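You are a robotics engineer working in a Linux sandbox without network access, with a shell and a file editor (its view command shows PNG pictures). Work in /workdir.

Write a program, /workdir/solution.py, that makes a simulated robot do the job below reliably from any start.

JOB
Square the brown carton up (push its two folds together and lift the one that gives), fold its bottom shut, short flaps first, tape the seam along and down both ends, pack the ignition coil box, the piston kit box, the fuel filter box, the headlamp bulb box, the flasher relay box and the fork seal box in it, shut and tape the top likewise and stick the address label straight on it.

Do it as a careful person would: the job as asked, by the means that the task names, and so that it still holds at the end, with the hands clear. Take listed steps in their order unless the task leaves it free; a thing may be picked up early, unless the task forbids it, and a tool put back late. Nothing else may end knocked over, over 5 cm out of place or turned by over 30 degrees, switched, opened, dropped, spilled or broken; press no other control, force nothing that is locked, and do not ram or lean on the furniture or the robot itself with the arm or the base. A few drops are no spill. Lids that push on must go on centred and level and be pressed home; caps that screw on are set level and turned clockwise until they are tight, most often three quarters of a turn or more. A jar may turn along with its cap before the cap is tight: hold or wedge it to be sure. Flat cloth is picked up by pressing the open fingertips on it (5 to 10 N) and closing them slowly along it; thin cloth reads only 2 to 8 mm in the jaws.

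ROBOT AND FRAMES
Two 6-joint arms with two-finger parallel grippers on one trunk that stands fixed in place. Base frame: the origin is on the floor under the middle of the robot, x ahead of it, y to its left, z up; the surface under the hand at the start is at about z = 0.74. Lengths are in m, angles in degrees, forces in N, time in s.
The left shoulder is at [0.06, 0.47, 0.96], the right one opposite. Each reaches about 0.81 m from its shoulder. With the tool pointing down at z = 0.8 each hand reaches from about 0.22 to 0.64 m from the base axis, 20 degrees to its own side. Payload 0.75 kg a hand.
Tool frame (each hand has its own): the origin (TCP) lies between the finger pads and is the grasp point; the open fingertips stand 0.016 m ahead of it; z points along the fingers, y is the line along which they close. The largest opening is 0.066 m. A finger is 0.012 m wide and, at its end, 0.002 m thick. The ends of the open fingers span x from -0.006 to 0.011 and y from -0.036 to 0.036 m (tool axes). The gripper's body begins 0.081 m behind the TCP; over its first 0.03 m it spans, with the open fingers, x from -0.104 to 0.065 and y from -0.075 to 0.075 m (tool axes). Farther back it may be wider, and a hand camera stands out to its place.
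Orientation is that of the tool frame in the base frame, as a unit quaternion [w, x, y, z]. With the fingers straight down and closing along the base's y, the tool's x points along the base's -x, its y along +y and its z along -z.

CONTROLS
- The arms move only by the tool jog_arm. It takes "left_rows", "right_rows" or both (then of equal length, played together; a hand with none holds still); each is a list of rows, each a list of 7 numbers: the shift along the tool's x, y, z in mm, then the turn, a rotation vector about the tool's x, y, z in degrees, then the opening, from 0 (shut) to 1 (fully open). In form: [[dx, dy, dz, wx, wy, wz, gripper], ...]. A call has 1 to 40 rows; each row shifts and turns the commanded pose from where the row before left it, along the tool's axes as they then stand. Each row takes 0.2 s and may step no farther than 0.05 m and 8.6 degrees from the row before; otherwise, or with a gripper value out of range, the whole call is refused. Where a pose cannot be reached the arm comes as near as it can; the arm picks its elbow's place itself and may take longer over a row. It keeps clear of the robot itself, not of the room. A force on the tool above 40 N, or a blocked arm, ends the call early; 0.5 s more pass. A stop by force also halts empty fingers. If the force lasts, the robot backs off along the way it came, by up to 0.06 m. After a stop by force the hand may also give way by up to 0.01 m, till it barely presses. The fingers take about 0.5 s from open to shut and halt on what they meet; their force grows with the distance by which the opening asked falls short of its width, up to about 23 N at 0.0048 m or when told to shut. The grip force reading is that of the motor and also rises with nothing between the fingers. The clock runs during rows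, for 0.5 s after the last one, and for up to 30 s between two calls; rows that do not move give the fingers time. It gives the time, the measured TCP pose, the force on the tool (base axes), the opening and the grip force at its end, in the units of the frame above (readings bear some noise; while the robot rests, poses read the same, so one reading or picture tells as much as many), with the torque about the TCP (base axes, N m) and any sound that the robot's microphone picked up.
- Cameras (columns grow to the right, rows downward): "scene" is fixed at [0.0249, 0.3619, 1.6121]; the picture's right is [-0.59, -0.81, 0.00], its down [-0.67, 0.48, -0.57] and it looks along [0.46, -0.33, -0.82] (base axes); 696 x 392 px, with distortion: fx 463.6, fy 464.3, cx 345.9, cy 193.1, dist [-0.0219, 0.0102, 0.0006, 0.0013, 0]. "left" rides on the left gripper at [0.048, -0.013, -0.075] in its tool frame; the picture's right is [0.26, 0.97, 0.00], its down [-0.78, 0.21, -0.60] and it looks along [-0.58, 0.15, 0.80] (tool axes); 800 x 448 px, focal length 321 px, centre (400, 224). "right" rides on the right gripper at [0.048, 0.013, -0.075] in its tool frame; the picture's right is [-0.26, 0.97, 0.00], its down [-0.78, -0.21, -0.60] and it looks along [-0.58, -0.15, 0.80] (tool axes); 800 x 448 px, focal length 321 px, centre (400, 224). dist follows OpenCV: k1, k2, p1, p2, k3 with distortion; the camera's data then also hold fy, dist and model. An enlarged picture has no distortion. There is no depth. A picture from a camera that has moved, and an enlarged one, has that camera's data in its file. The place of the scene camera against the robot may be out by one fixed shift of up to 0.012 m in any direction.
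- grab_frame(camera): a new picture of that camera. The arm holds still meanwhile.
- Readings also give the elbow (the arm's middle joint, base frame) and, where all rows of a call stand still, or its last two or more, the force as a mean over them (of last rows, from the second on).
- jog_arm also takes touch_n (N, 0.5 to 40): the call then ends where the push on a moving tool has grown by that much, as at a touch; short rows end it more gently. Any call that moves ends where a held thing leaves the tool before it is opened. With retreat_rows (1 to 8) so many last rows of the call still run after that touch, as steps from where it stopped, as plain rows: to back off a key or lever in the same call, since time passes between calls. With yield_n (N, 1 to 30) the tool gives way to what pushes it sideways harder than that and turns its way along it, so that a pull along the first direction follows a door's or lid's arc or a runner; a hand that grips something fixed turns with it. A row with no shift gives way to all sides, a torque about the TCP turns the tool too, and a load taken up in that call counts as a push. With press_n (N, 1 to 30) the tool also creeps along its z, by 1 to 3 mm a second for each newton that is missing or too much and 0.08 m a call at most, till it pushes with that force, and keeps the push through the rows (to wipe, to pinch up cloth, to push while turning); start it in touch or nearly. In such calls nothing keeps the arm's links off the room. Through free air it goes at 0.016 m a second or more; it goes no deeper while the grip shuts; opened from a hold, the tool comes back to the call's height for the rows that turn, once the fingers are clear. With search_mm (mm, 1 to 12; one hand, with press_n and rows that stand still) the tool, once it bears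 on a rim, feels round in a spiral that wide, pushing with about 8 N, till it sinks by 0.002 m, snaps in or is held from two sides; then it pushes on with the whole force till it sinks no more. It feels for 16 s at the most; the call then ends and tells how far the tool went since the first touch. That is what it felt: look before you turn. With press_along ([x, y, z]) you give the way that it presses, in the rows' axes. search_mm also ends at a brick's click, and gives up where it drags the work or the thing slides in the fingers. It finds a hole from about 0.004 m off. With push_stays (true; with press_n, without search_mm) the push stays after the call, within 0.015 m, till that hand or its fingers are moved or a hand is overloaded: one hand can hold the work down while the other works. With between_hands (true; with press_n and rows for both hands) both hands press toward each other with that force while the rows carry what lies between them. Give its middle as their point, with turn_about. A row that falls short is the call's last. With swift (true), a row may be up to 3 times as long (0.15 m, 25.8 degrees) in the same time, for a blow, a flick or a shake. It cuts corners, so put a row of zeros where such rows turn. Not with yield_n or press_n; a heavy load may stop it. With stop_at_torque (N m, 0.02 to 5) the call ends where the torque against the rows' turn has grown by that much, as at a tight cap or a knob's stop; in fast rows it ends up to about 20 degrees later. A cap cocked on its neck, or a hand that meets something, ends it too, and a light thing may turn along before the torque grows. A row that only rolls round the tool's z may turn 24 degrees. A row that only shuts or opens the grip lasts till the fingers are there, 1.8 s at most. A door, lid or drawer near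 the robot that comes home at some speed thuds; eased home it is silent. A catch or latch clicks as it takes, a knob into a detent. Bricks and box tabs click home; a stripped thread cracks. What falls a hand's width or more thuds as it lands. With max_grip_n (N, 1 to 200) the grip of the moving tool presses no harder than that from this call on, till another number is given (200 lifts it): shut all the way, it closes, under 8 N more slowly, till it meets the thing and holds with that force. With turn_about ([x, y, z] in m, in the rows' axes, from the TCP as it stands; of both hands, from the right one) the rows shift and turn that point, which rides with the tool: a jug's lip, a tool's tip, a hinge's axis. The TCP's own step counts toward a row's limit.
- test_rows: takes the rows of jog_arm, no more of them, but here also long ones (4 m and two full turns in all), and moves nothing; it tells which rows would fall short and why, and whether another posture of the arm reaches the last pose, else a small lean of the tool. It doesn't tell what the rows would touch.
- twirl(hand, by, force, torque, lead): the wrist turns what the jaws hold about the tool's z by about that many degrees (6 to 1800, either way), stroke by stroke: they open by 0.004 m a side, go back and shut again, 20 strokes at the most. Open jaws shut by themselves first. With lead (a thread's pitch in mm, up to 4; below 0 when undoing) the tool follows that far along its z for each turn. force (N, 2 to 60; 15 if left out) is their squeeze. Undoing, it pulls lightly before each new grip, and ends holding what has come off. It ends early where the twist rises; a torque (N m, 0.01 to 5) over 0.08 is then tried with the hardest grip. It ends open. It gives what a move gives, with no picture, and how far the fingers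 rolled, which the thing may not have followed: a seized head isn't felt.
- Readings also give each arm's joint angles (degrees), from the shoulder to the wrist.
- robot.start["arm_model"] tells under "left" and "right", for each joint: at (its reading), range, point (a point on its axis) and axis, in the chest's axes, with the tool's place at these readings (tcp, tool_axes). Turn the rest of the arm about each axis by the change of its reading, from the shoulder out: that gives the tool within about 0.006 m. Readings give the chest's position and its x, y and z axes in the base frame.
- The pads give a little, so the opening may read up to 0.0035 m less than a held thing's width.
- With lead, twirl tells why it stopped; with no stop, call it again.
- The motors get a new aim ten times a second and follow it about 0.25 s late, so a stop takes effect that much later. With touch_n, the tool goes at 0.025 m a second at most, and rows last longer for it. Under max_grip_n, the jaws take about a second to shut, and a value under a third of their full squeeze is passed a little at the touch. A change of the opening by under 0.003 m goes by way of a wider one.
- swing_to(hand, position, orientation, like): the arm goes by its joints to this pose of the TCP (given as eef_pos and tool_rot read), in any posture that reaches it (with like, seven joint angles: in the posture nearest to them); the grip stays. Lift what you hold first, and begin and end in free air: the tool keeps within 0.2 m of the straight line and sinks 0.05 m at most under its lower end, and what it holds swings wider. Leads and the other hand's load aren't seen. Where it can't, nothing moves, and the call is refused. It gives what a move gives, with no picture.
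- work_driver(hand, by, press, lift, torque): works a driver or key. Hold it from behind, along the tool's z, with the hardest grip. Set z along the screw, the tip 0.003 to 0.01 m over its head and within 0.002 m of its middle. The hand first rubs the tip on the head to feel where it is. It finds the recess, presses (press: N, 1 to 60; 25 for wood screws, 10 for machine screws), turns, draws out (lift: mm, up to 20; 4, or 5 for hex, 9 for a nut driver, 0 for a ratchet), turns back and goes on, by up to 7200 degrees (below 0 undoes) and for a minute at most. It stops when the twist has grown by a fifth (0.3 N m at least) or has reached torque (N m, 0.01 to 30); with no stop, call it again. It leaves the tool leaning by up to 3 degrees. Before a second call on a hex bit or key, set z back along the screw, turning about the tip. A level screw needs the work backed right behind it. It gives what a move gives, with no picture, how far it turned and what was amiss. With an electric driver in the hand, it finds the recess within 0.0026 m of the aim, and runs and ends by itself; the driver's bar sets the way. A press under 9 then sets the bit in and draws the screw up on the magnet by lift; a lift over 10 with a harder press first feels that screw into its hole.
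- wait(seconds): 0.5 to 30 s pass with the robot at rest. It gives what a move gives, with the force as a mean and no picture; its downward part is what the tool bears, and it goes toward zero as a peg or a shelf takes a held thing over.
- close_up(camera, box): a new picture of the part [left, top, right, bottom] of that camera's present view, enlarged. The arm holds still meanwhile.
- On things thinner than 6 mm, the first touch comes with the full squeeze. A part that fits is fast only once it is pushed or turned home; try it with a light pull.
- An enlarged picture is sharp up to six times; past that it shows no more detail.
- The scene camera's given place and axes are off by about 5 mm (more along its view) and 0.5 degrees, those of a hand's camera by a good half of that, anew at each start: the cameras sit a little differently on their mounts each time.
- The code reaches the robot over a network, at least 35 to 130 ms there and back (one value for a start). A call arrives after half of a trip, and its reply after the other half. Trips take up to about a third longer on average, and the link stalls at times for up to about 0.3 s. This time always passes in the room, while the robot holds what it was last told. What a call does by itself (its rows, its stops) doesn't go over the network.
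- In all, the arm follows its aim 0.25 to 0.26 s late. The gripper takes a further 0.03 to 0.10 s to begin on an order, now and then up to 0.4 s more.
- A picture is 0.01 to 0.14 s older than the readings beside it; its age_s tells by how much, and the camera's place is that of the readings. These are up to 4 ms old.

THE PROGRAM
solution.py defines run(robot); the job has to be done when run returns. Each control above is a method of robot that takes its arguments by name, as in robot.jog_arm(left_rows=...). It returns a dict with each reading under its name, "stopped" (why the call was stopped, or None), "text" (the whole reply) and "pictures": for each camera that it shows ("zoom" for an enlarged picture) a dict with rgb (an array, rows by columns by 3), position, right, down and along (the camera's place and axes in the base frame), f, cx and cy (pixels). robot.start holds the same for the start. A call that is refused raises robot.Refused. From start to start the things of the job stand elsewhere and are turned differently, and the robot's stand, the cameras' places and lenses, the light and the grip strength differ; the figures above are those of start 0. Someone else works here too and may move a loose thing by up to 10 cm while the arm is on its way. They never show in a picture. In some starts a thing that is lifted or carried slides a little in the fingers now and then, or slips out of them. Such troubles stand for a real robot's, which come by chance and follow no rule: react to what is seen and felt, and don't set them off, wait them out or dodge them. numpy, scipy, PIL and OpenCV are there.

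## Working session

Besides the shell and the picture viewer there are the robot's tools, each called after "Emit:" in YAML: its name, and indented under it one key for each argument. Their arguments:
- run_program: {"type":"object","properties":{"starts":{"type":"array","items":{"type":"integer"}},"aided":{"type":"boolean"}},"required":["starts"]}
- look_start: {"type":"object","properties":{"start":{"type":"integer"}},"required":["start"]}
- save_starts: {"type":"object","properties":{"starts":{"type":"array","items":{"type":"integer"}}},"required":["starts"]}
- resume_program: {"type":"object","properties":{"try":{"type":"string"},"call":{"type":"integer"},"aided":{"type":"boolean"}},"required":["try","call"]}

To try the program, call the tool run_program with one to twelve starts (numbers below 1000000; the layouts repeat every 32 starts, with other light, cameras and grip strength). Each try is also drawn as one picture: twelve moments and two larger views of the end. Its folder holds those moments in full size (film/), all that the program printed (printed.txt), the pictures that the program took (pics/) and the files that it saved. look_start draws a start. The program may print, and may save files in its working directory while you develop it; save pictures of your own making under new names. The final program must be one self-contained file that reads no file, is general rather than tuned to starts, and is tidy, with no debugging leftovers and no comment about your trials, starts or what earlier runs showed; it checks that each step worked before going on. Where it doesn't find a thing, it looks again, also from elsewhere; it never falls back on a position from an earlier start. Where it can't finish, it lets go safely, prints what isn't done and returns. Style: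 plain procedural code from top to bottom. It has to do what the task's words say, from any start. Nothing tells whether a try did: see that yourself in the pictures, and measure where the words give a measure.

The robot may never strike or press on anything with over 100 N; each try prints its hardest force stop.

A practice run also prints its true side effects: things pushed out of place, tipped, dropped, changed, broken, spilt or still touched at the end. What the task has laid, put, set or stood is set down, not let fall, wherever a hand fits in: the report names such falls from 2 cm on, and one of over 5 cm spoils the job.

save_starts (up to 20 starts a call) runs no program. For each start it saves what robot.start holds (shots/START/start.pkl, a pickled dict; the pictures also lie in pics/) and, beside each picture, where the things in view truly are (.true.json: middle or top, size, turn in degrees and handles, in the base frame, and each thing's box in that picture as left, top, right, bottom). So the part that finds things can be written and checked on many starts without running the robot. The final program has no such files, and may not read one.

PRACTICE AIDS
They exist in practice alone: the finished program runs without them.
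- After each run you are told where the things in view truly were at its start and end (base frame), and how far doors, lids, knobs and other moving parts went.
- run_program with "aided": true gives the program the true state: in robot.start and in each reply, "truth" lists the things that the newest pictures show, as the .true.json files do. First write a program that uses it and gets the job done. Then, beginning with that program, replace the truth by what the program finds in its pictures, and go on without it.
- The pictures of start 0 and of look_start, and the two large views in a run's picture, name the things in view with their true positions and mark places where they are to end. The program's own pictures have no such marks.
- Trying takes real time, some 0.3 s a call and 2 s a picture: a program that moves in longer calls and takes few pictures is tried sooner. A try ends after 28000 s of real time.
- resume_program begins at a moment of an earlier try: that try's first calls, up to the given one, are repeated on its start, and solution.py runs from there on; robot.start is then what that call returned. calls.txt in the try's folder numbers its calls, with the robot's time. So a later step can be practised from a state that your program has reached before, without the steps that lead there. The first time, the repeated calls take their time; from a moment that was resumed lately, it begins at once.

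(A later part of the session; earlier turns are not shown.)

```bash
cd /workdir && cat src/see.py
```

```text
TABLE_COLOUR = np.array([90, 120, 100])

def colour_gain(views):
    """What takes a camera's brightness and colour cast away, judged by the green of the table."""
    pixels = np.vstack([v['rgb'][::6, ::6] for v in views])
    hue, saturation, value = cv2.split(cv2.cvtColor(pixels.astype(np.float32) / 255, cv2.COLOR_RGB2HSV))
    return TABLE_COLOUR / np.median(pixels[(np.abs(hue - 140) < 45) & (saturation > 0.12) & (value > 0.2)], axis=0)

def project(view, points):
    eye, axes = view['place']
    seen = (points - eye) @ axes
    depth = np.maximum(seen[..., 2:], 0.01)
    return seen[..., :2] / depth * view['f'] + view['centre'] - 0.5, depth[..., 0]

def prepare(view):
    """Adds the camera's place, the colours and what the robot itself leaves free to a view."""
    view['place'] = camera_place(view)
    rgb = cv2.GaussianBlur((view['rgb'] * S['gain'][view['hand']] / 255).astype(np.float32), (0, 0), 0.7)
    view['hsv'] = cv2.split(cv2.cvtColor(rgb, cv2.COLOR_RGB2HSV))
    view['free'] = S['clear'][view['hand']].copy() if view['opening'] > 0.06 else (view['hsv'][2] > 0.3).astype(np.uint8)
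    for pixel, depth, radius in zip(*project(view, view['other'][0]), view['other'][1]):
        if depth > radius * 1.5:
            cv2.circle(view['free'], pixel.astype(int).tolist(), int(view['f'] * radius / depth * 1.2), 0, -1)
    return view

def tinted(view, hue, width, least, most=1.0):
    h, s, v = view['hsv']
    return (np.abs((h - hue + 180) % 360 - 180) < width) & (s > least) & (s <= most) & (v > 0.1)

def evidence(view, kind):
    """Per pixel: 1 where it has the colour of the kind of thing, -1 where it is surely something else, 0 where that cannot be told."""
    _, s, v = view['hsv']
    table, white, dark = tinted(view, 145, 40, 0.12), (s < 0.25) & (v > 0.55), v < 0.2
    if kind == 'card':
        yes, unknown = tinted(view, 33, 22, 0.22), dark
    elif kind == 'tray':
        yes, unknown = ~table & ~tinted(view, 33, 15, 0.25, 0.6) & ~white, tinted(view, 130, 20, 0.36)
    elif kind == 'white':
        yes, unknown = white, False
    elif kind == 'black':
        yes, unknown = (s < 0.3) & ~table & (v < 0.31), white
    elif kind == 'green':
        yes, unknown = tinted(view, 130, 20, 0.33), white | tinted(view, 130, 12, 0.2)
    else:
        yes, unknown = tinted(view, {'red': 2, 'yellow': 44, 'blue': 218, 'purple': 278}[kind], 16, 0.55 if kind == 'yellow' else 0.28), white
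    return np.where(yes, 1, np.where(unknown, 0, -1)).astype(np.float32) * view['free']

def sampled(view, image, points):
    pixels, depth = project(view, points)
    return cv2.remap(image, np.where(depth[..., None] > 0.03, pixels, -9).astype(np.float32), None, cv2.INTER_LINEAR)

def seen_from_above(views, kind, grid):
    """On a level grid: the edges' directions (two layers), the evidence of the colour, and pale print."""
    total, weights = 0, 0.3
    for v in views:
        eye = v['place'][0]
        weight = cv2.erode(sampled(v, v['free'], grid), np.ones((5, 5))) * ((eye[2] - grid[..., 2]) / np.linalg.norm(grid - eye, axis=-1) ** 3) ** 2
        rgb = np.log(sampled(v, v['rgb'], grid) * S['gain'][v['hand']] + 25).astype(np.float32)
        gx, gy = cv2.Sobel(rgb, cv2.CV_32F, 1, 0), cv2.Sobel(rgb, cv2.CV_32F, 0, 1)
        xx, yy, xy = (cv2.GaussianBlur((a * b).sum(axis=2), (0, 0), 0.8) for a, b in ((gx, gx), (gy, gy), (gx, gy)))
        pale = np.clip(cv2.morphologyEx(rgb.min(axis=2), cv2.MORPH_TOPHAT, np.ones((7, 7))) / 0.4, 0, 1)
        layers = np.dstack([(xx - yy) / (xx + yy + 0.5), 2 * xy / (xx + yy + 0.5), sampled(v, evidence(v, kind), grid), pale])
        total, weights = total + weight[..., None] * layers, weights + weight
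    return (total / weights[..., None]).astype(np.float32)

def find_top(views, name, around, within):
    """How well (up to about 2) and where (x, y, turn) the thing's oblong top shows, within a distance round a point."""
    kind, length, width, height = THINGS[name]
    cell = max(0.0012, (within + length) / 180)
    half, a, b = int((within + length / 2) / cell) + 3, round(length / cell / 2), round(width / cell / 2)
    way = np.arange(-half, half + 1) * cell
    layers = seen_from_above(views, kind, np.stack(np.broadcast_arrays(around[0] + way, around[1] + way[:, None], S['table'] + height), axis=-1))
    near, found = (np.hypot(way, way[:, None]) < within).astype(np.uint8), []
    for yaw in range(0, 180, 2):
        turn = cv2.getRotationMatrix2D((half, half), yaw, 1)
        straight, slanted, colour, pale = cv2.split(cv2.warpAffine(layers, turn, near.shape))
        across = straight * float(cosd(2 * yaw)) + slanted * float(sind(2 * yaw))
        ends, sides = cv2.blur(across, (1, 2 * b - 3)), cv2.blur(-across, (2 * a - 3, 1))
        rims = np.stack([np.roll(ends, k, 1) for k in (a, -a)] + [np.roll(sides, k, 0) for k in (b, -b)])
        match = rims.mean(axis=0) + 0.5 * rims.min(axis=0) + 0.7 * cv2.blur(colour, (2 * a - 1, 2 * b - 1))
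        if name in BOXES:
            match += 1.5 * np.minimum(cv2.blur(pale, (17, 5)) - cv2.blur(pale, (2 * a - 7, 2 * b - 7)), 0.35)
        _, value, _, at = cv2.minMaxLoc(match, near)
        found.append((value, *(around[:2] + (cv2.invertAffineTransform(turn) @ [*at, 1] - half) * cell), yaw))
    return max(found)[0], np.array(max(found)[1:])

def drawn(view, faces):
    mask = np.zeros(view['free'].shape, np.uint8)
    for corners in np.round(project(view, faces)[0] * 16).astype(np.int32):
        cv2.fillConvexPoly(mask, corners, 1, shift=4)
    return mask

def fit(views, kind, shape, start, steps, spread=np.inf):
    """Moves the shape's faces till they cover the thing's colour in all views; gives the numbers and how well it agrees (0 to 1)."""
    maps = [(v, evidence(v, kind)) for v in views]

    def score(x):
        faces, total = shape(x), -100 * (((x - start) / spread) ** 2).sum()
        for view, colour in maps:
            mask = drawn(view, faces)
            total += cv2.mean(colour, mask)[0] * cv2.countNonZero(mask)
        return total

    x = np.array(start, float)
    best = score(x)
    for size in (1, 0.5, 0.25, 0.12, 0.06):
        for _ in range(15):
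            before = x
            for step in [*np.diag(steps) * size, None]:
                for trial in (2 * x - before,) if step is None else (x + step, x - step):
                    value = score(trial)
                    if value > best:
                        x, best = trial, value
                        break
            if x is before:
                break
    return x, agreement([(colour, drawn(view, shape(x))) for view, colour in maps])

def agreement(pairs):
    """The lesser of the shares of pixels that are right inside the drawn shapes and right in a band round them."""
    bands = [(colour, mask, cv2.dilate(mask, np.ones((21, 21))) - cv2.dilate(mask, np.ones((5, 5)))) for colour, mask in pairs]
    inside, outside = (np.concatenate([band[0][band[k] > 0] for band in bands] + [np.repeat([-sign], 100)]) * sign for k, sign in ((1, 1), (2, -1)))
    return min((inside > 0).sum() / (inside != 0).sum(), (outside > 0).sum() / (outside != 0).sum())

def block(low, high):
    corners = np.array([[(low, high)[k >> axis & 1][axis] for axis in range(3)] for k in range(8)], float)
    return corners[[[4, 5, 7, 6], [0, 1, 5, 4], [1, 3, 7, 5], [3, 2, 6, 7], [2, 0, 4, 6], [0, 1, 3, 2]]]

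def disc(middle, radius):
    angles = np.arange(8)[:, None] * 22.5 + [0, 22.5, 180, 202.5]
    return middle + np.stack([cosd(angles), sind(angles), 0 * angles], axis=-1) * radius

def tube(shear, flaps, depth):
    """The carton's walls and upper flaps (near, right, far, left) about the middle of its rim."""
    corners = [EX * a * (HL + BOARD) + turned(EZ, -shear) @ EY * b * (HW + BOARD) for a, b in ((1, -1), (1, 1), (-1, 1), (-1, -1))]
    faces = []
    for a, b, angle, length in zip(corners, corners[1:] + corners[:1], flaps, (FLAP - 0.004, FLAP) * 2):
        along = (EZ * cosd(angle) + np.cross(EZ, unit(b - a)) * sind(angle)) * length
        faces += [[a, b, b - EZ * depth, a - EZ * depth], [a, b, b + along, a + along]]
    return np.array(faces)

def placed(faces, x):
    """The faces of a thing on the table at x[0], x[1], turned by x[2]."""
    return faces @ turned(EZ, x[2]).T + [x[0], x[1], S['table']]
```

```bash
cd /workdir && cat src/find.py
```

```text
FLAT = block([-0.1865, -0.1255, 0], [0.1865, 0.1255, 0.009])
GUN = np.vstack([block([-0.0645, -0.0105, -0.014], [0.0645, 0.0105, 0.014]), disc([0.124, 0.025, 0.0265], 0.037)])
OTHER_VIEWS = np.array([(-0.02, 0, 0), (-0.09, 0.06, 0.02), (0.03, -0.06, 0.05), (-0.1, -0.05, 0.08), (0.04, 0.08, 0.1)])

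def nearest_turn(angle, to, period=180):
    return to + (angle - to + period / 2) % period - period / 2

def slot_shade(views, place):
    """How dark the flat carton's top is along the slots between its flaps, if it lies so."""
    grid = placed(np.stack(np.broadcast_arrays(np.linspace(-0.043, -0.027, 17)[:, None], np.outer([-1, 1], np.linspace(0.06, 0.12, 20)).ravel(), 0.009), axis=-1), place)
    shades = []
    for v in views:
        shown = sampled(v, v['free'], grid).min(axis=0) > 0
        across = sampled(v, v['hsv'][2], grid)[:, shown]
        shades += list(1 - across.min(axis=0) / across.max(axis=0))
    return np.mean(shades)

def take_stock(views):
    """First places of all things, from the pictures that calibrated the arms."""
    where = S['where'] = {}
    for name, side, within in (('flat carton', 0, 0.2), ('tray', 0.3, 0.2), ('tape gun', -0.3, 0.22), ('label', -0.42, 0.22)):
        where[name] = find_top(views, name, np.array([0.43, side]), within)[1]
    for name in BOXES:
        where[name] = find_top(views, name, where['tray'], 0.17)[1]
    for name in ('tape gun', 'label'):
        where[name][2] = nearest_turn(where[name][2], 0)
    where['flat carton'] = max((where['flat carton'] - [0, 0, turn] for turn in (0, 180)), key=lambda place: slot_shade(views, place))
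    note('stock', *['%s %s' % (n[:3], judge(n)) for n in where]) #dev

def locate(name, hand, faces=None, count=1):
    """Finds a thing again from above, looking from elsewhere if it does not show; gives the point under its middle and its axes."""
    views, last, (kind, length, _, height) = [], S['where'][name], THINGS[name]
    target = np.append(last[:2], S['table'] + height)
    S['tag'] = name #dev
    for shift in OTHER_VIEWS:
        views.append(prepare(look_at(hand, target, target + shift + EZ * (0.2 + 0.35 * length))))
        if MOCK(): return np.append(last[:2], S['table']), turned(EZ, last[2]) #dev
        if len(views) < count:
            continue
        match, place = find_top(views[-count:], name, last, 0.13)
        place[2], found = nearest_turn(place[2], last[2]), match > 1.4
        if faces is not None:
            place, agrees = fit(views[-count:], kind, lambda x: placed(faces, x), place, [0.003, 0.003, 1], np.array([0.004, 0.004, 2]))
            found = match > 0.8 and agrees > 0.8
        note('locate', name, round(match, 2), faces is not None and round(agrees, 2), judge(name, place)) #dev
        if found:
            S['where'][name] = place
            return np.append(place[:2], S['table']), turned(EZ, place[2])
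    raise Trouble('the %s is not found' % name)

def see_flat():
    return locate('flat carton', 'left', FLAT, 2)

def see_gun():
    middle, G = locate('tape gun', 'right', GUN + EZ * GUN_MIDDLE)
    return middle + G @ [-0.007, 0, GUN_MIDDLE], G

def see_label():
    _, length, width, height = THINGS['label']
    middle, axes = locate('label', 'right', block([-length / 2, -width / 2, height], [length / 2, width / 2, height])[:1], 2)
    return middle + EZ * height, axes[:, 0]

def carton_views(middle, hands, attempt):
    eyes = [(-0.12, 0.2, 0.32), (-0.12, -0.24, 0.32)] if hands == HANDS else [(-0.16, -0.2, 0.3), (0.1, -0.24, 0.3)]
    S['tag'] = 'carton' #dev
    return [prepare(look_at(hand, middle, middle + eye + OTHER_VIEWS[attempt] * attempt / 2)) for hand, eye in zip(hands, eyes)]

def lying_tube(x):
    faces = tube(x[3], np.zeros(4), 2 * HH + FLAP) + turned(EZ, -x[3]) @ EY * (HW + BOARD) + EZ * HH
    return placed(faces @ turned(EX, 90).T, x)

def see_tube(middle, K):
    """The carton on its front wall: that wall's middle, its axes, and by how much the carton is off square (90 is flat)."""
    yaw = np.degrees(logrot(K)[2])
    for attempt in range(3):
        views = carton_views(middle + EZ * 0.05, HANDS, attempt)
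        if MOCK(): S['tubes'] = S.get('tubes', 0) + 1; return middle, K, 2 if S['tubes'] > 1 else 20 #dev
        x, agrees = max((fit(views, 'card', lying_tube, np.array([*middle[:2], yaw, shear]), [0.008, 0.008, 3, 6]) for shear in (5, 45, 85)), key=lambda found: found[1])
        note('tube', round(agrees, 2), x, judge_tube(x)) #dev
        if agrees > 0.75:
            return np.append(x[:2], S['table']), turned(EZ, x[2]), x[3]
    raise Trouble('the carton is not found')

def see_carton(hands=HANDS):
    """Measures the standing carton anew, beginning with where it should be; gives its flaps' angles."""
    rim, B = S['carton']
    height = rim[2] - S['table']
    shape = lambda x: placed(tube(x[3], x[4:], height) + EZ * height, x)
    x, views = np.array([*rim[:2], np.degrees(logrot(B)[2]), S['shear'], *S['flaps']]), []
    for attempt in range(3):
        views += carton_views(rim - EZ * 0.03, hands, attempt)
        if MOCK(): return S['flaps'] #dev
        x, agrees = fit(views[-2:], 'card', shape, x, [0.008, 0.008, 3, 3, 6, 6, 6, 6], np.array([0.05, 0.05, 20, 8, 15, 15, 15, 15]))
        note('carton', round(agrees, 2), x.round(3), judge_carton(x)) #dev
        if agrees > 0.75:
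            S['carton'], S['shear'] = (np.append(x[:2], rim[2]), turned(EZ, x[2])), x[3]
            keep_clear_of_carton(*S['flaps'])
            return x[4:]
    raise Trouble('the carton is not found')
```

```bash
cd /workdir && cat src/carton.py src/tape.py
```

```text
HL, HW, HH, FLAP, BOARD = 0.11, 0.075, 0.0505, 0.075, 0.0035
BOXES = {'piston kit box': (-0.068, -0.038, 0.007), 'fuel filter box': (-0.068, 0.033, 0.007), 'flasher relay box': (0.068, -0.038, 0.007),
         'headlamp bulb box': (0.068, 0.031, 0.007), 'ignition coil box': (0.0, 0.019, 0.0035), 'fork seal box': (0.0, 0.021, 0.0435)}
TRAY_FLOOR, GUN_MIDDLE, TAPING_PLACE = 0.004, 0.029, np.array([0.39, -0.05, 147])
THINGS = {'piston kit box': ('black', 0.058, 0.055, 0.046), 'fuel filter box': ('green', 0.07, 0.036, 0.04), 'flasher relay box': ('yellow', 0.05, 0.04, 0.042),
          'headlamp bulb box': ('blue', 0.068, 0.038, 0.042), 'ignition coil box': ('red', 0.095, 0.05, 0.044), 'fork seal box': ('purple', 0.08, 0.044, 0.028),
          'flat carton': ('card', 0.373, 0.251, 0.007), 'tray': ('tray', 0.3, 0.23, 0.012), 'tape gun': ('red', 0.128, 0.021, 0.041), 'label': ('white', 0.114, 0.076, 0.075)}
ROLLER, NOSE, ROLLER_RADIUS = np.array([0.235, -0.033, 0]), np.array([0.245, 0, -0.029]), 0.012

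def sind(a):
    return np.sin(np.radians(a))

def cosd(a):
    return np.cos(np.radians(a))

def turned(axis, degrees):
    return rotvec(np.asarray(axis, float) * np.radians(degrees))

def tip(p, R, opening=0):
    return p - R @ [0.0025, 0, 0.016], R, opening

def shifted(goal, by):
    return (goal[0] + by, *goal[1:])

def carton_frame():
    rim, B = S['carton']
    return rim, B[:, 0], B[:, 1]

def keep_clear_of_carton(near=0, right=0, far=0, left=0):
    """Notes the carton, with its upper flaps folded in so far, as being in the way."""
    rim, U, N = carton_frame()
    S['flaps'] = near, right, far, left
    S['solids'] = [(rim - EZ * 0.09, S['carton'][1], np.array([HL + BOARD, HW + BOARD, 0.09]))]
    for out, reach, half, angle in ((U, HL, HW, near), (-U, HL, HW, far), (-N, HW, HL, left), (N, HW, HL, right)):
        along, side = EZ * cosd(angle) - out * sind(angle), np.cross(out, EZ)
        S['solids'].append((rim + out * reach + along * FLAP / 2, np.column_stack([side, along, np.cross(side, along)]), np.array([half, FLAP / 2, 0.002])))
    S['panels'] = dict(zip(('body', 'near', 'far', 'left', 'right'), S['solids'])); mock_free() #dev

def brace(hand, out=0.0, z=-0.019, carton=None):
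    """Open fingertips against an end wall: the left hand's on the near one, the right hand's on the far one."""
    rim, B = carton or S['carton']
    if hand == 'left':
        return tip(rim + B @ [HL + 0.007 + out, 0, z], B @ tool([-sind(38), 0, -cosd(38)], EX), 1)
    return tip(rim + B @ [-HL - 0.007 - out, 0, z], B @ turned(EX, -18) @ tool([sind(33), 0, -cosd(33)], -EX), 1)

def on_long_wall(hand, carton, roll, pitch, out=0.0, lift=0.0):
    """Open fingertips against a long wall; carton is the point between the hands and the carton's axes."""
    side = 1 if hand == 'right' else -1
    K = carton[1] @ turned(EY, roll + 28 * (side > 0))
    return tip(carton[0] + EZ * lift + K[:, 1] * side * (HW + BOARD + 0.006 * abs(sind(pitch)) + out), K @ tool([0, -side * cosd(pitch), -sind(pitch)], EZ), 1)

def carry_between_hands(parts, squeeze):
    stages = [stage for part, _ in parts for stage in part]
    for hand in HANDS:
        swing(**{hand: [on_long_wall(hand, *stages[0], 0.025, 0.05)] + [on_long_wall(hand, *stage) for stage in stages]})
    mock_free('near', 'far', 'left', 'right', 'body') #dev
    move(**{h: [on_long_wall(h, *stages[0], 0.012, 0.008), on_long_wall(h, *stages[0], 0.003)] for h in HANDS}, speed=0.06)
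    for part, speed in parts:
        force = part[-1][0][1][:, 1] * squeeze
        move(**{h: [on_long_wall(h, *stage) for stage in part] for h in HANDS}, speed=speed, push={'left': force, 'right': -force})
        rep('carry', pic=True) #dev
    move(**{h: [on_long_wall(h, *stages[-1], *away) for away in [(0, 0)] * 7 + [(0.008, 0.005), (0.02, 0.06)]] for h in HANDS}, speed=0.06)

def slide_carton(place):
    for _ in range(4):
        see_carton()
        rim, B = S['carton']
        goal = (np.append(place[:2], rim[2]), turned(EZ, place[2]))
        if np.linalg.norm(rim - goal[0]) < 0.012 and np.linalg.norm(logrot(goal[1].T @ B)) < np.radians(4):
            return
        stages = [(between(shifted(S['carton'], -EZ * 0.033), shifted(goal, -EZ * 0.033), t), 180, -32) for t in (0, 0.5, 1)]
        carry_between_hands([(stages[:1], 0.02), (stages[1:], 0.05)], 9)
        S['carton'] = goal
        keep_clear_of_carton()
    raise Trouble('the carton does not slide to its place')

WALL_PRESS, TAPE_LEG = 5.7, 0.038
IN_JAWS, DROOP, HANGING = np.array([0.044, 0, 0.009]), 46, np.array([-0.024, -0.022, 49.5])

def gun_in_jaws(x):
    """The roller's place and the gun's axes in the tool frame, from the handle's place and slant between the jaws."""
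    forward = np.array([sind(x[2]), 0, cosd(x[2])])
    G = np.column_stack([forward, -EY, np.cross(forward, -EY)])
    return np.array([x[0], 0, x[1]]) + G @ ROLLER, G

def look_at_gun():
    record('left', 'gun'); record('right', 'gun'); gun_in_hand(); note(S['inhand']) #dev

def carry_gun(held):
    roller, G = S['gun'] = held
    S['contact']['right'] = roller
    S['weight']['right'] = (4.5, roller + G @ [-0.11, 0.045, 0])
    S['load']['right'] = np.array([(*(roller + G @ [a, b, 0]), r) for a, b, r in
                                   ((0, 0.005, 0.03), (-0.105, 0.062, 0.06), (-0.05, 0.02, 0.03), (-0.24, 0.04, 0.02), (-0.28, 0.04, 0.02))])

def carry_nothing(hand):
    S['contact'][hand], S['weight'][hand], S['load'][hand] = np.array([0.0025, 0, 0.016]), (0.0, np.zeros(3)), np.zeros((0, 4))

def about_the_nose(droop, in_jaws, lift=0.0):
    handle, G = S['gun place']
    return handle + G @ NOSE + G @ turned(EY, droop) @ (in_jaws - NOSE) + EZ * lift, tool(-EZ, G[:, 0])

def take_gun():
    S['gun place'] = see_gun()
    in_jaws = IN_JAWS
    swing(right=(*about_the_nose(0, in_jaws, 0.1), 1))
    move(right=(*about_the_nose(0, in_jaws), 0.65), speed=0.1)
    rep('at handle') #dev
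    grip(right=0, rows=7, max_grip_n=9)
    rep('light grip') #dev
    move(right=[about_the_nose(a, in_jaws) for a in np.linspace(0, DROOP, 7)], speed=0.08)
    gun_in_hand(); rep('drooped ' + S['inhand']) #dev
    grip(right=0, rows=4, max_grip_n=200)
    move(right=about_the_nose(DROOP, in_jaws, 0.06), speed=0.08)
    carry_gun(gun_in_jaws(HANGING))
    look_at_gun()

def put_gun_back():
    roller, held = S['gun']
    droop = np.degrees(np.arctan2(held[2, 0], held[0, 0]))
    in_jaws = ROLLER - held.T @ roller
    swing(right=about_the_nose(droop, in_jaws, 0.06), speed=0.7)
    move(right=about_the_nose(droop, in_jaws, 0.004), speed=0.08)
    carry_nothing('right')
    move(right=[about_the_nose(a, in_jaws) for a in np.linspace(droop, 8, 6)], speed=0.06)
    move(right=about_the_nose(0, in_jaws, -0.004), speed=0.02, touch_n=6)
    grip(right=0.65, rows=4)
    move(right=about_the_nose(0, in_jaws, 0.1), speed=0.1)
    rep('gun back', pic=True); show('gun') #dev

def gun_at(u, z, tilt, n=0.0):
    rim, U, N = carton_frame()
    f, w = -EZ * cosd(tilt) - U * sind(tilt), -U * cosd(tilt) + EZ * sind(tilt)
    R = np.column_stack([f, w, np.cross(f, w)]) @ S['gun'][1].T
    return rim + U * u + N * n + EZ * (z + BOARD) - R @ S['gun'][0], R

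def roller_place():
    (rim, B), (p, R) = S['carton'], pose('right')
    return (p + R @ S['gun'][0] - rim - EZ * BOARD) @ B

def roll(*stages, along=0.0, down=0.0, speed=0.03):
    move(right=[gun_at(*stage) for stage in stages], speed=speed, push={'right': carton_frame()[1] * along - EZ * down})
    rim, B = S['carton']; snap(at=rim + B @ [stages[-1][0] * 0.5, 0, 0.06], half=0.17); r, G = gun_in_hand(False); q, R = pose('right'); c = truth().get('brown carton'); I = lambda v: (np.array(v) * 1e3).round().astype(int) #dev
    note(' ', I(stages[-1][:2]), stages[-1][2], I(stages[-1][3:]), 'true', I((q + R @ r - rim - EZ * BOARD) @ B), 'rigid', I(roller_place()), 'felt', (felt('right') @ B).round(1), S['inhand'], c and (c['centre'][:2], c['yaw'])) #dev

def press_on_wall(u, z, tilt, n):
    """The gun tips between the jaws as the wall pushes back: it has tipped so far that the roller lies at u."""
    roll((u, z, tilt, n), along=-np.sign(u) * WALL_PRESS, speed=0.007)
    roller, G = S['gun']
    arm = G @ [0.2, -0.033, 0]
    rate = pose('right')[1] @ np.cross(G[:, 2], arm) @ carton_frame()[1]
    turn = rotvec(G[:, 2] * np.clip((u - roller_place()[0]) / rate, -0.18, 0.18))
    carry_gun((roller - arm + turn @ arm, turn @ G))

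def tape_far_end():
    end, r = HL + BOARD, ROLLER_RADIUS
    x = end + r
    for n in (0, -0.012, 0.012, 0):
        roll((-x - 0.02, 0.01, -20, n), (-x - 0.02, -0.03, -25, n), speed=0.08)
        roll((-x - 0.004, -0.029, -25, n))
        heard('rip')
        press_on_wall(-x, -0.028, -25, n)
        roll((-x, -TAPE_LEG, -22, n), along=WALL_PRESS, speed=0.015)
        roll((-x, 0.0, -22, n), along=WALL_PRESS)
        roll((-x, 0.0, -22, n), speed=0.003)
        if heard('rip') or MOCK():
            roll((-x - 0.003, r + 0.008, -18, n), (-end + 0.012, r + 0.008, 0, 0))
            return
    raise Trouble('the tape does not take on the end wall')

def tape_along(start, stop, tilts, look):
    r, found = ROLLER_RADIUS, 0.0
    for n in (0, -0.012, 0.012, -0.022, 0.022):
        if n:
            roll((stop, r + 0.007, tilts[1], found), (start - 0.005, r + 0.007, tilts[0], n))
            roll((start - 0.005, r, tilts[0], n), down=8, speed=0.006)
        heard('rip')
        roll((stop, r, tilts[1], n), along=1, down=7)
        if heard('rip') or MOCK():
            return
    raise Trouble('the tape does not take on the seam')

def tape_seam():
    end, r = HL + BOARD, ROLLER_RADIUS
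    swing(right=[gun_at(-0.1, 0.04, 0), gun_at(-end - 0.035, -0.04, -25), gun_at(0, 0, 0), gun_at(end, 0, 55)], speed=0.7)
    look_at_gun()
    roll((-end - 0.03, 0.04, -10))
    tape_far_end()
    look_at_gun()
    roll((-end + 0.012, r + 0.004, 0))
    roll((-end + 0.012, r, 0), down=7, speed=0.004)
    look_at_gun()
    tape_along(-end + 0.012, -0.055, (0, 0), True)
    look_at_gun()
    tape_along(-0.055, -0.005, (0, 3), True)
    look_at_gun()
    across, aside = holding(70, 50, 0.6, -0.02), holding(10, 32, 0, -0.05)
    move(left=[shifted(across, EZ * 0.02), shifted(aside, EZ * 0.02), shifted(aside, EZ * 0.004)], speed=0.1)
    move(left=aside, speed=0.04, push={'left': -EZ * 15})
    record('left', 'aside') #dev
    tape_along(-0.005, 0.05, (3, 12), False)
    tape_along(0.05, end - 0.01, (12, 25), False)
    tape_near_end()

def tape_near_end():
    end, r = HL + BOARD, ROLLER_RADIUS
    x = end + r
    roll((end - 0.01, r + 0.007, 25), speed=0.008)
    roll((x + 0.004, r + 0.005, 50), speed=0.06)
    for n in (0, -0.012, 0.012, 0):
        roll((x + 0.005, -0.006, 60 if n == 0 else 53, n))
        heard('rip')
        press_on_wall(x, -0.007, 60 if n == 0 else 53, n)
        roll((x, -0.014, 53, n), along=-WALL_PRESS, speed=0.015)
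        record('left', 'wall') #dev
        roll((x, -TAPE_LEG, 53, n), along=-WALL_PRESS)
        if heard('rip') or MOCK():
            break
        roll((x + 0.01, -TAPE_LEG, 53, n), speed=0.008)
    else:
        raise Trouble('the tape does not take on the end wall')
    for tilt in (46, 40, 34, 28):
        roll((x, -TAPE_LEG, tilt, n), along=-WALL_PRESS * 0.8)
        if heard('snap'):
            break
    roll((x + 0.015, -TAPE_LEG, tilt, n))
    move(right=[gun_at(x + 0.02, -0.02, min(tilt, 35)), gun_at(x + 0.015, 0.04, 25, 0.06), gun_at(0.08, 0.05, 15, 0.14)], speed=0.08)

def shut_and_tape():
    fold_short_flaps()
    fold_long_flaps()
    see_carton(('right', 'right'))
    checkpoint('shut%d' % (S['carton'][0][2] < 0.88)) #dev
    take_gun()
    tape_seam()
    put_gun_back()
    move(left=shifted(aimed('left'), EZ * 0.05), speed=0.1)
    flaps = see_carton()
    checkpoint('taped%d' % (S['carton'][0][2] < 0.88)) #dev
    if min(flaps[1], flaps[3]) < 80:
        raise Trouble('the tape does not hold the flaps shut')
```

```bash
cd /workdir && cat src/pack.py src/label.py src/shut.py
```

```text
def packing_place():
    x, y, yaw = S['where']['tray']
    edge = y - (THINGS['tray'][1] * abs(sind(yaw)) + THINGS['tray'][2] * abs(cosd(yaw))) / 2
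    return np.array([0.38, min(0.025, edge - 0.14), 134])

def turn_over():
    (rim, B), place = S['carton'], packing_place()
    start, end = (rim - EZ * 0.07, B), (np.append(place[:2], S['table'] + BOARD + 0.069), turned(EZ, place[2]))
    aloft = (np.array([0.385, -0.02, 0.93]), turned(EZ, 160))
    carry_between_hands([([(start, 0, 32)], 0.02), ([(shifted(start, EZ * 0.04), 0, 25), (aloft, 0, 0)], 0.08), ([(aloft, roll, 0) for roll in range(30, 181, 30)], 0.1),
                         ([(shifted(end, EZ * 0.06), 180, -25), (shifted(end, EZ * 0.015), 180, -32)], 0.08), ([(end, 180, -32)], 0.03)], 7)
    S['carton'], S['shear'] = (np.append(place[:2], S['table'] + BOARD + 2 * HH), end[1]), 0
    keep_clear_of_carton()
    slide_carton(place)

def holding_box(name, middle, axes, opening=0, back=0.0):
    """The left hand, leaning along the box, with its fingertips on both sides of the box's top."""
    height, n = THINGS[name][3] - TRAY_FLOOR, BOXES[name][1]
    R = axes @ tool([-sind(25), 0, -cosd(25)], EX)
    return middle + axes @ [abs(n) - 0.025, 0, height / 2 + 0.002] - R[:, 2] * back, R, opening

def ease(hand, goals):
    """How well the arm reaches all the goals: in metres short of its full stretch."""
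    return FULL_REACH - max(np.linalg.norm(goal[0] - goal[1][:, 2] * WRIST_TO_TCP - SHOULDER[hand]) for goal in goals)

def take_box(name):
    _, length, width, top = THINGS[name]
    for _ in range(5):
        foot, axes = locate(name, 'left')
        middle = foot + EZ * (top + TRAY_FLOOR) / 2
        ways = [[holding_box(name, middle, a, 1, 0.09), holding_box(name, middle, a, min(1, (width + 0.02) / MAX_OPENING)), holding_box(name, middle + EZ * 0.07, a)]
                for a in (axes, axes @ turned(EZ, 180))]
        toward_carton = -carton_frame()[2] * np.sign(BOXES[name][1]) - EX * 0.9
        hover, around, lifted = max(ways, key=lambda way: min(ease('left', way), 0.025) - 0.01 * way[0][1][:, 2] @ toward_carton)
        swing(left=[hover, around, lifted])
        S['tag'] = 'hover' #dev
        view = prepare(take_picture('left'))
        match, place = (2, S['where'][name]) if MOCK() else find_top([view], name, foot, 0.13) #dev
        note('hover', round(match, 2), judge(name, place)) #dev
        if np.linalg.norm(place[:2] - foot[:2]) > 0.006:
            continue
        move(left=around, speed=0.08)
        grip(left=0, rows=4)
        w0 = S['reply']['left_grip_width'] #dev
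        move(left=lifted, speed=0.12)
        S['tag'] = 'lifted'; take_picture('left'); note('lifted', name, w0, S['reply']['left_grip_width'], width) #dev
        if abs(S['reply']['left_grip_width'] - width) < 0.006 or MOCK():
            return
        move(left=shifted(around[:2], EZ * 0.003), speed=0.08)
        grip(left=1, rows=4)
        move(left=hover, speed=0.1)
    raise Trouble('the %s cannot be picked up' % name)

def pack(name):
    (_, length, width, top), (u, n, floor) = THINGS[name], BOXES[name]
    height, side, tilt = top - TRAY_FLOOR, np.sign(n), 20 * np.sign(u)
    rim, B = S['carton']
    take_box(name)
    p, R, _ = holding_box(name, np.zeros(3), np.eye(3))
    S['load']['left'] = np.array([(*(EX * a - p) @ R, 0.03) for a in (0.02 - length / 2, length / 2 - 0.02)])

    def inside(u, n, z, tilt):
        return holding_box(name, np.append(rim[:2], S['table'] + z) + B @ [u, n, 0], B @ turned(EY, -tilt) @ turned(EZ, -side * 90))

    low = floor + height / 2 * cosd(tilt) + width / 2 * abs(sind(tilt))
    u -= np.sign(u) * (height / 2 * abs(sind(tilt)) + width / 2 * (1 - cosd(tilt)))
    way_in = [inside(0.04, 0, 0.225, -20), inside(0.02, n * 0.5, 0.165, -10), inside(u * 0.55 + 0.01, n, 0.12, tilt * 0.5), inside(u, n, max(low + 0.015, 0.075), tilt), inside(u, n, low + 0.002, tilt)]
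    note('ease', name, [round(ease('left', [w]) * 1e3) for w in way_in]) #dev
    swing(left=way_in, speed=0.8)
    S['tag'] = 'over'; take_picture('left'); note('over', name, S['reply']['left_grip_width']) #dev
    mock_free('body') #dev
    move(left=way_in[1:-1], speed=0.1)
    rep('in', ['left']) #dev
    move(left=way_in[-1], speed=0.04)
    rep('down', ['left']) #dev
    loose = min(1, (width + 0.007) / MAX_OPENING)
    grip(left=loose, rows=4)
    S['load']['left'] = np.zeros((0, 4))
    move(left=[(*w[:2], loose) for w in way_in[-2::-1]], speed=0.12)
    S['tag'] = 'packed'; take_picture('left'); rep('out', ['left'], pic=rim) #dev
    t = truth().get(name); t and note('   ', name, ((A(*t['centre']) - rim) @ B * 1e3).round(), t['yaw'], t['tilt']) #dev
    mock_free() #dev

def pack_all():
    for name in BOXES:
        see_carton(('right', 'right'))
        pack(name)
    checkpoint('packed') #dev
    slide_carton(TAPING_PLACE)

LABEL_LENGTH, LABEL_WIDTH, LABEL_HEIGHT = 0.114, 0.076, 0.815

def pinching(middle, along, pitch, ahead=0.0, lift=0.0, opening=0):
    """The fingertips over and under the near end of a label."""
    R = tool(along * cosd(pitch) - EZ * sind(pitch), np.cross(EZ, along))
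    return tip(middle + along * (ahead + 0.014 - LABEL_LENGTH / 2) + EZ * lift, R, opening)

def take_label():
    middle, along = see_label()
    way = [pinching(middle, along, 35, *w) for w in ((-0.026, 0.06, 0.3), (-0.024, 0, 0.3), (0, -0.002, 0.3))]
    swing(right=way)
    move(right=way[1], speed=0.08)
    settle('right')
    record('right', 'before') #dev
    move(right=way[2], speed=0.04)
    grip(right=0, rows=5)
    record('right', 'pinched'); rep('pinched', ['right']); show('address') #dev
    move(right=[pinching(middle, along, 35, *w) for w in ((-0.01, 0.005), (-0.022, 0.02), (-0.032, 0.05))], speed=0.04)
    move(right=pinching(middle, along, 35, -0.02, 0.12), speed=0.1)
    R = aimed('right')[1]
    S['load']['right'] = np.array([(*(R.T @ (along * cosd(a) - EZ * sind(a)) * d + [x, 0, 0.016]), 0.022) for d in (0.03, 0.085) for x in (-0.018, 0.018) for a in (10, 45)])
    record('right', 'lifted'); rep('lifted', ['right']); show('address') #dev

def lay_label():
    rim, U, N = carton_frame()
    at = lambda *w: pinching(rim + N * 0.03 + EZ * BOARD, -U, *w)
    swing(right=[at(38, 0.01, 0.105), at(40, 0, 0.01), at(40, -0.04, 0.01)], speed=0.7)
    record('right', 'over'); rep('over', ['right'], pic=rim); show('address') #dev
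    move(right=[at(39, 0.008, 0.06), at(40, 0, 0.025)], speed=0.05)
    move(right=at(40, -0.002, 0.014), speed=0.02)
    record('right', 'down'); rep('down', ['right'], pic=rim); show('address') #dev
    grip(right=0.1)
    move(right=at(40, -0.03, 0.012, 0.1), speed=0.02)
    move(right=at(40, -0.045, 0.05, 0.1), speed=0.06)
    S['load']['right'] = np.zeros((0, 4))
    record('right', 'left'); rep('left', ['right'], pic=rim); show('address') #dev

def press_label():
    rim, U, N = carton_frame()
    R = tool(-EZ - U * 0.15, U)
    dab = lambda u, z: tip(rim + N * 0.03 + U * u + EZ * (BOARD + z), R, 0.7)
    swing(right=[dab(-0.045, 0.04), dab(0.05, 0)])
    for u in (-0.045, -0.021, 0.003, 0.027, 0.05):
        move(right=[dab(u, 0.018), dab(u, 0.004)], speed=0.08)
        move(right=[dab(u, 0)] * 4, speed=0.02, push={'right': -EZ * 7})
        rep('dabbed', ['right'], pic=rim); show('address') #dev
        move(right=dab(u, 0.018), speed=0.04)
    move(right=dab(u, 0.07))

def stick_label():
    park('left')
    take_label()
    lay_label()
    press_label()
    see_carton()

def fold_short_flap(hand):
    """One hand's fingertips fold the flap on its end well past level, while the other hand holds the other end."""
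    rim, U, N = carton_frame()
    lever, other, s = 0.045, HANDS[hand == 'left'], 1 if hand == 'left' else -1

    def pad(angle, shift=0.0):
        lean = 20 - 7 * np.clip((angle - 30) / 60, 0, 1)
        R = turned(N, 12 * (s > 0)) @ tool(-EZ * cosd(lean) + N * s * sind(lean), -N * s)
        return tip(rim + U * (shift + s * (HL - 0.0015 - lever * sind(angle) + 0.0055 * cosd(angle))) + N * s * 0.02
                   + EZ * (lever * cosd(angle) + BOARD * sind(angle) - 0.003), R)

    if hand == 'left':
        clamp = rim - U * (HL + BOARD / 2) + turned(EZ, -S['shear']) @ N * 0.028 + EZ * 0.006, tool(-EZ, N)
        away, around, holding = (*shifted(clamp, EZ * 0.095), 0.7), (*clamp, 0.7), (*clamp, 0)
    else:
        away, around, holding = brace(other, 0.025, -0.011), brace(other, 0.002), brace(other)
    swing(**{other: [away, holding]})
    swing(**{hand: [pad(-20, s * 0.018), pad(125)]})
    mock_free('near', 'far') #dev
    move(**{hand: pad(-20), other: around}, speed=0.08)
    move(**{other: [holding] * 4})
    rep('holding', pic=rim) #dev
    shift = 0.0
    for angle in (0, 25, 50, 75, 100, 125):
        force = (0.15 + 0.0006 * angle) / lever * (0.6 if angle < 10 else 1)
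        move(**{hand: [pad(angle - 12, shift), pad(angle, shift)], other: holding}, speed=0.05,
             push={hand: -(U * s * cosd(angle) + EZ * sind(angle)) * force, other: U * s * max(0, cosd(angle)) * force * 0.8})
        shift = (pose(other)[0] - aimed(other)[0]) @ U
        rep('fold %d' % angle) #dev
    take_reply(S['robot'].wait(seconds=3))
    rep('folded', pic=rim) #dev
    move(**{hand: [pad(100, shift), shifted(pad(65, shift), EZ * 0.005), shifted(pad(30, shift + s * 0.02), EZ * 0.01)], other: holding}, speed=0.1)
    move(**{other: [around] * 3 + [away]}, speed=0.1)
    keep_clear_of_carton(near=70, far=70 * (s < 0))
    rep('released') #dev

def fold_short_flaps():
    for hand in HANDS:
        see_carton()
        fold_short_flap(hand)

def on_long_flap(hand, angle, over, pitch, lift=0.0, shift=0.0):
    rim, U, N = carton_frame()
    inward, along, skew = (N, 0.05, 20) if hand == 'left' else (-N, -0.035, -22)
    R = tool((inward * cosd(skew) - U * sind(skew)) * cosd(pitch) - EZ * sind(pitch), -EZ)
    p = rim + EZ * lift + U * along + inward * (shift - HW) + turned(np.cross(EZ, inward), angle) @ (EZ * (FLAP + min(over, 0)) - inward * BOARD)
    return p - R @ [0.0085 + 0.194 * max(over, 0), 0, 0.016 - max(over, 0)], R, 0

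def holding(skew, pitch, opening, across):
    rim, U, N = carton_frame()
    R = tool((N * cosd(skew) - U * sind(skew)) * cosd(pitch) - EZ * sind(pitch), -EZ)
    return rim + EZ * BOARD + U * 0.062 + N * across - R @ [0.0085, opening * MAX_OPENING / 2, 0.016], R, opening

def press_long_flap(hand, steps):
    inward = carton_frame()[2] * (1 if hand == 'left' else -1)
    for angle, over, pitch, force in steps:
        move(**{hand: on_long_flap(hand, angle, over, pitch)}, speed=0.06, push={hand: -EZ * force + inward * 2 * (angle < 70)})
        rep('%s %d' % (hand, angle)) #dev

def fold_long_flaps():
    see_carton()
    rim, U, N = carton_frame()
    flap = on_long_flap
    wedge = tip(rim + N * 0.028, tool(-N * cosd(72) - EZ * sind(72), -EZ), 1)
    across = holding(70, 50, 0.6, -0.02)
    by_the_edge = [(angle, 0.018, pitch, force) for angle, pitch, force in ((0, 0, 7), (15, 0, 11), (30, 0, 12), (45, 3, 10), (62, 14, 8))]
    swing(right=shifted(wedge, EZ * 0.05), left=[flap('left', 0, 0.03, 0, 0.02), flap('left', 90, -0.012, 30), across])
    mock_free('near', 'far', 'left') #dev
    move(right=shifted(wedge, EZ * 0.03), left=flap('left', 0, 0.02, 0, 0.002), speed=0.1)
    move(right=shifted(wedge, -EZ * 0.008), speed=0.04, push={'right': -EZ * 6})
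    rep('shorts down', pic=True) #dev
    press_long_flap('left', by_the_edge)
    move(left=[flap('left', 45, 0.018, 3, 0.002), flap('left', 25, 0.018, 0, 0.012), flap('left', 10, 0.0, 20, 0.012, -0.012), flap('left', 15, -0.017, 35)], speed=0.1)
    press_long_flap('left', [(angle, -0.017, 35, force) for angle, force in ((35, 3), (55, 5), (75, 7), (90, 13))])
    grip(right=0.4)
    move(right=shifted(wedge[:2], EZ * 0.06 + N * 0.01 - U * 0.01), speed=0.1)
    rep('out', pic=True) #dev
    keep_clear_of_carton(90, 0, 90, 90)
    mock_free('near', 'far', 'left', 'body') #dev
    swing(right=[flap('right', 0, 0.03, 0, 0.02), flap('right', 84, 0.018, 35)])
    mock_free('near', 'far', 'left', 'body', 'right') #dev
    move(right=flap('right', 0, 0.02, 0, 0.002), speed=0.06)
    press_long_flap('right', by_the_edge + [(74, 0.018, 26, 9), (84, 0.018, 36, 14)])
    move(left=[flap('left', 90, -0.017, 35, 0.02), shifted(across, EZ * 0.02), shifted(across, EZ * 0.006)], speed=0.1)
    move(left=across, speed=0.04, push={'left': -EZ * 20})
    move(right=[shifted(flap('right', 84, 0.018, 36), EZ * 0.02), flap('right', 90, -0.02, 36, 0.08)], speed=0.1)
    keep_clear_of_carton(90, 90, 90, 90)
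    mock_free('near', 'far', 'left', 'body', 'right') #dev
    rep('held', pic=rim) #dev
```

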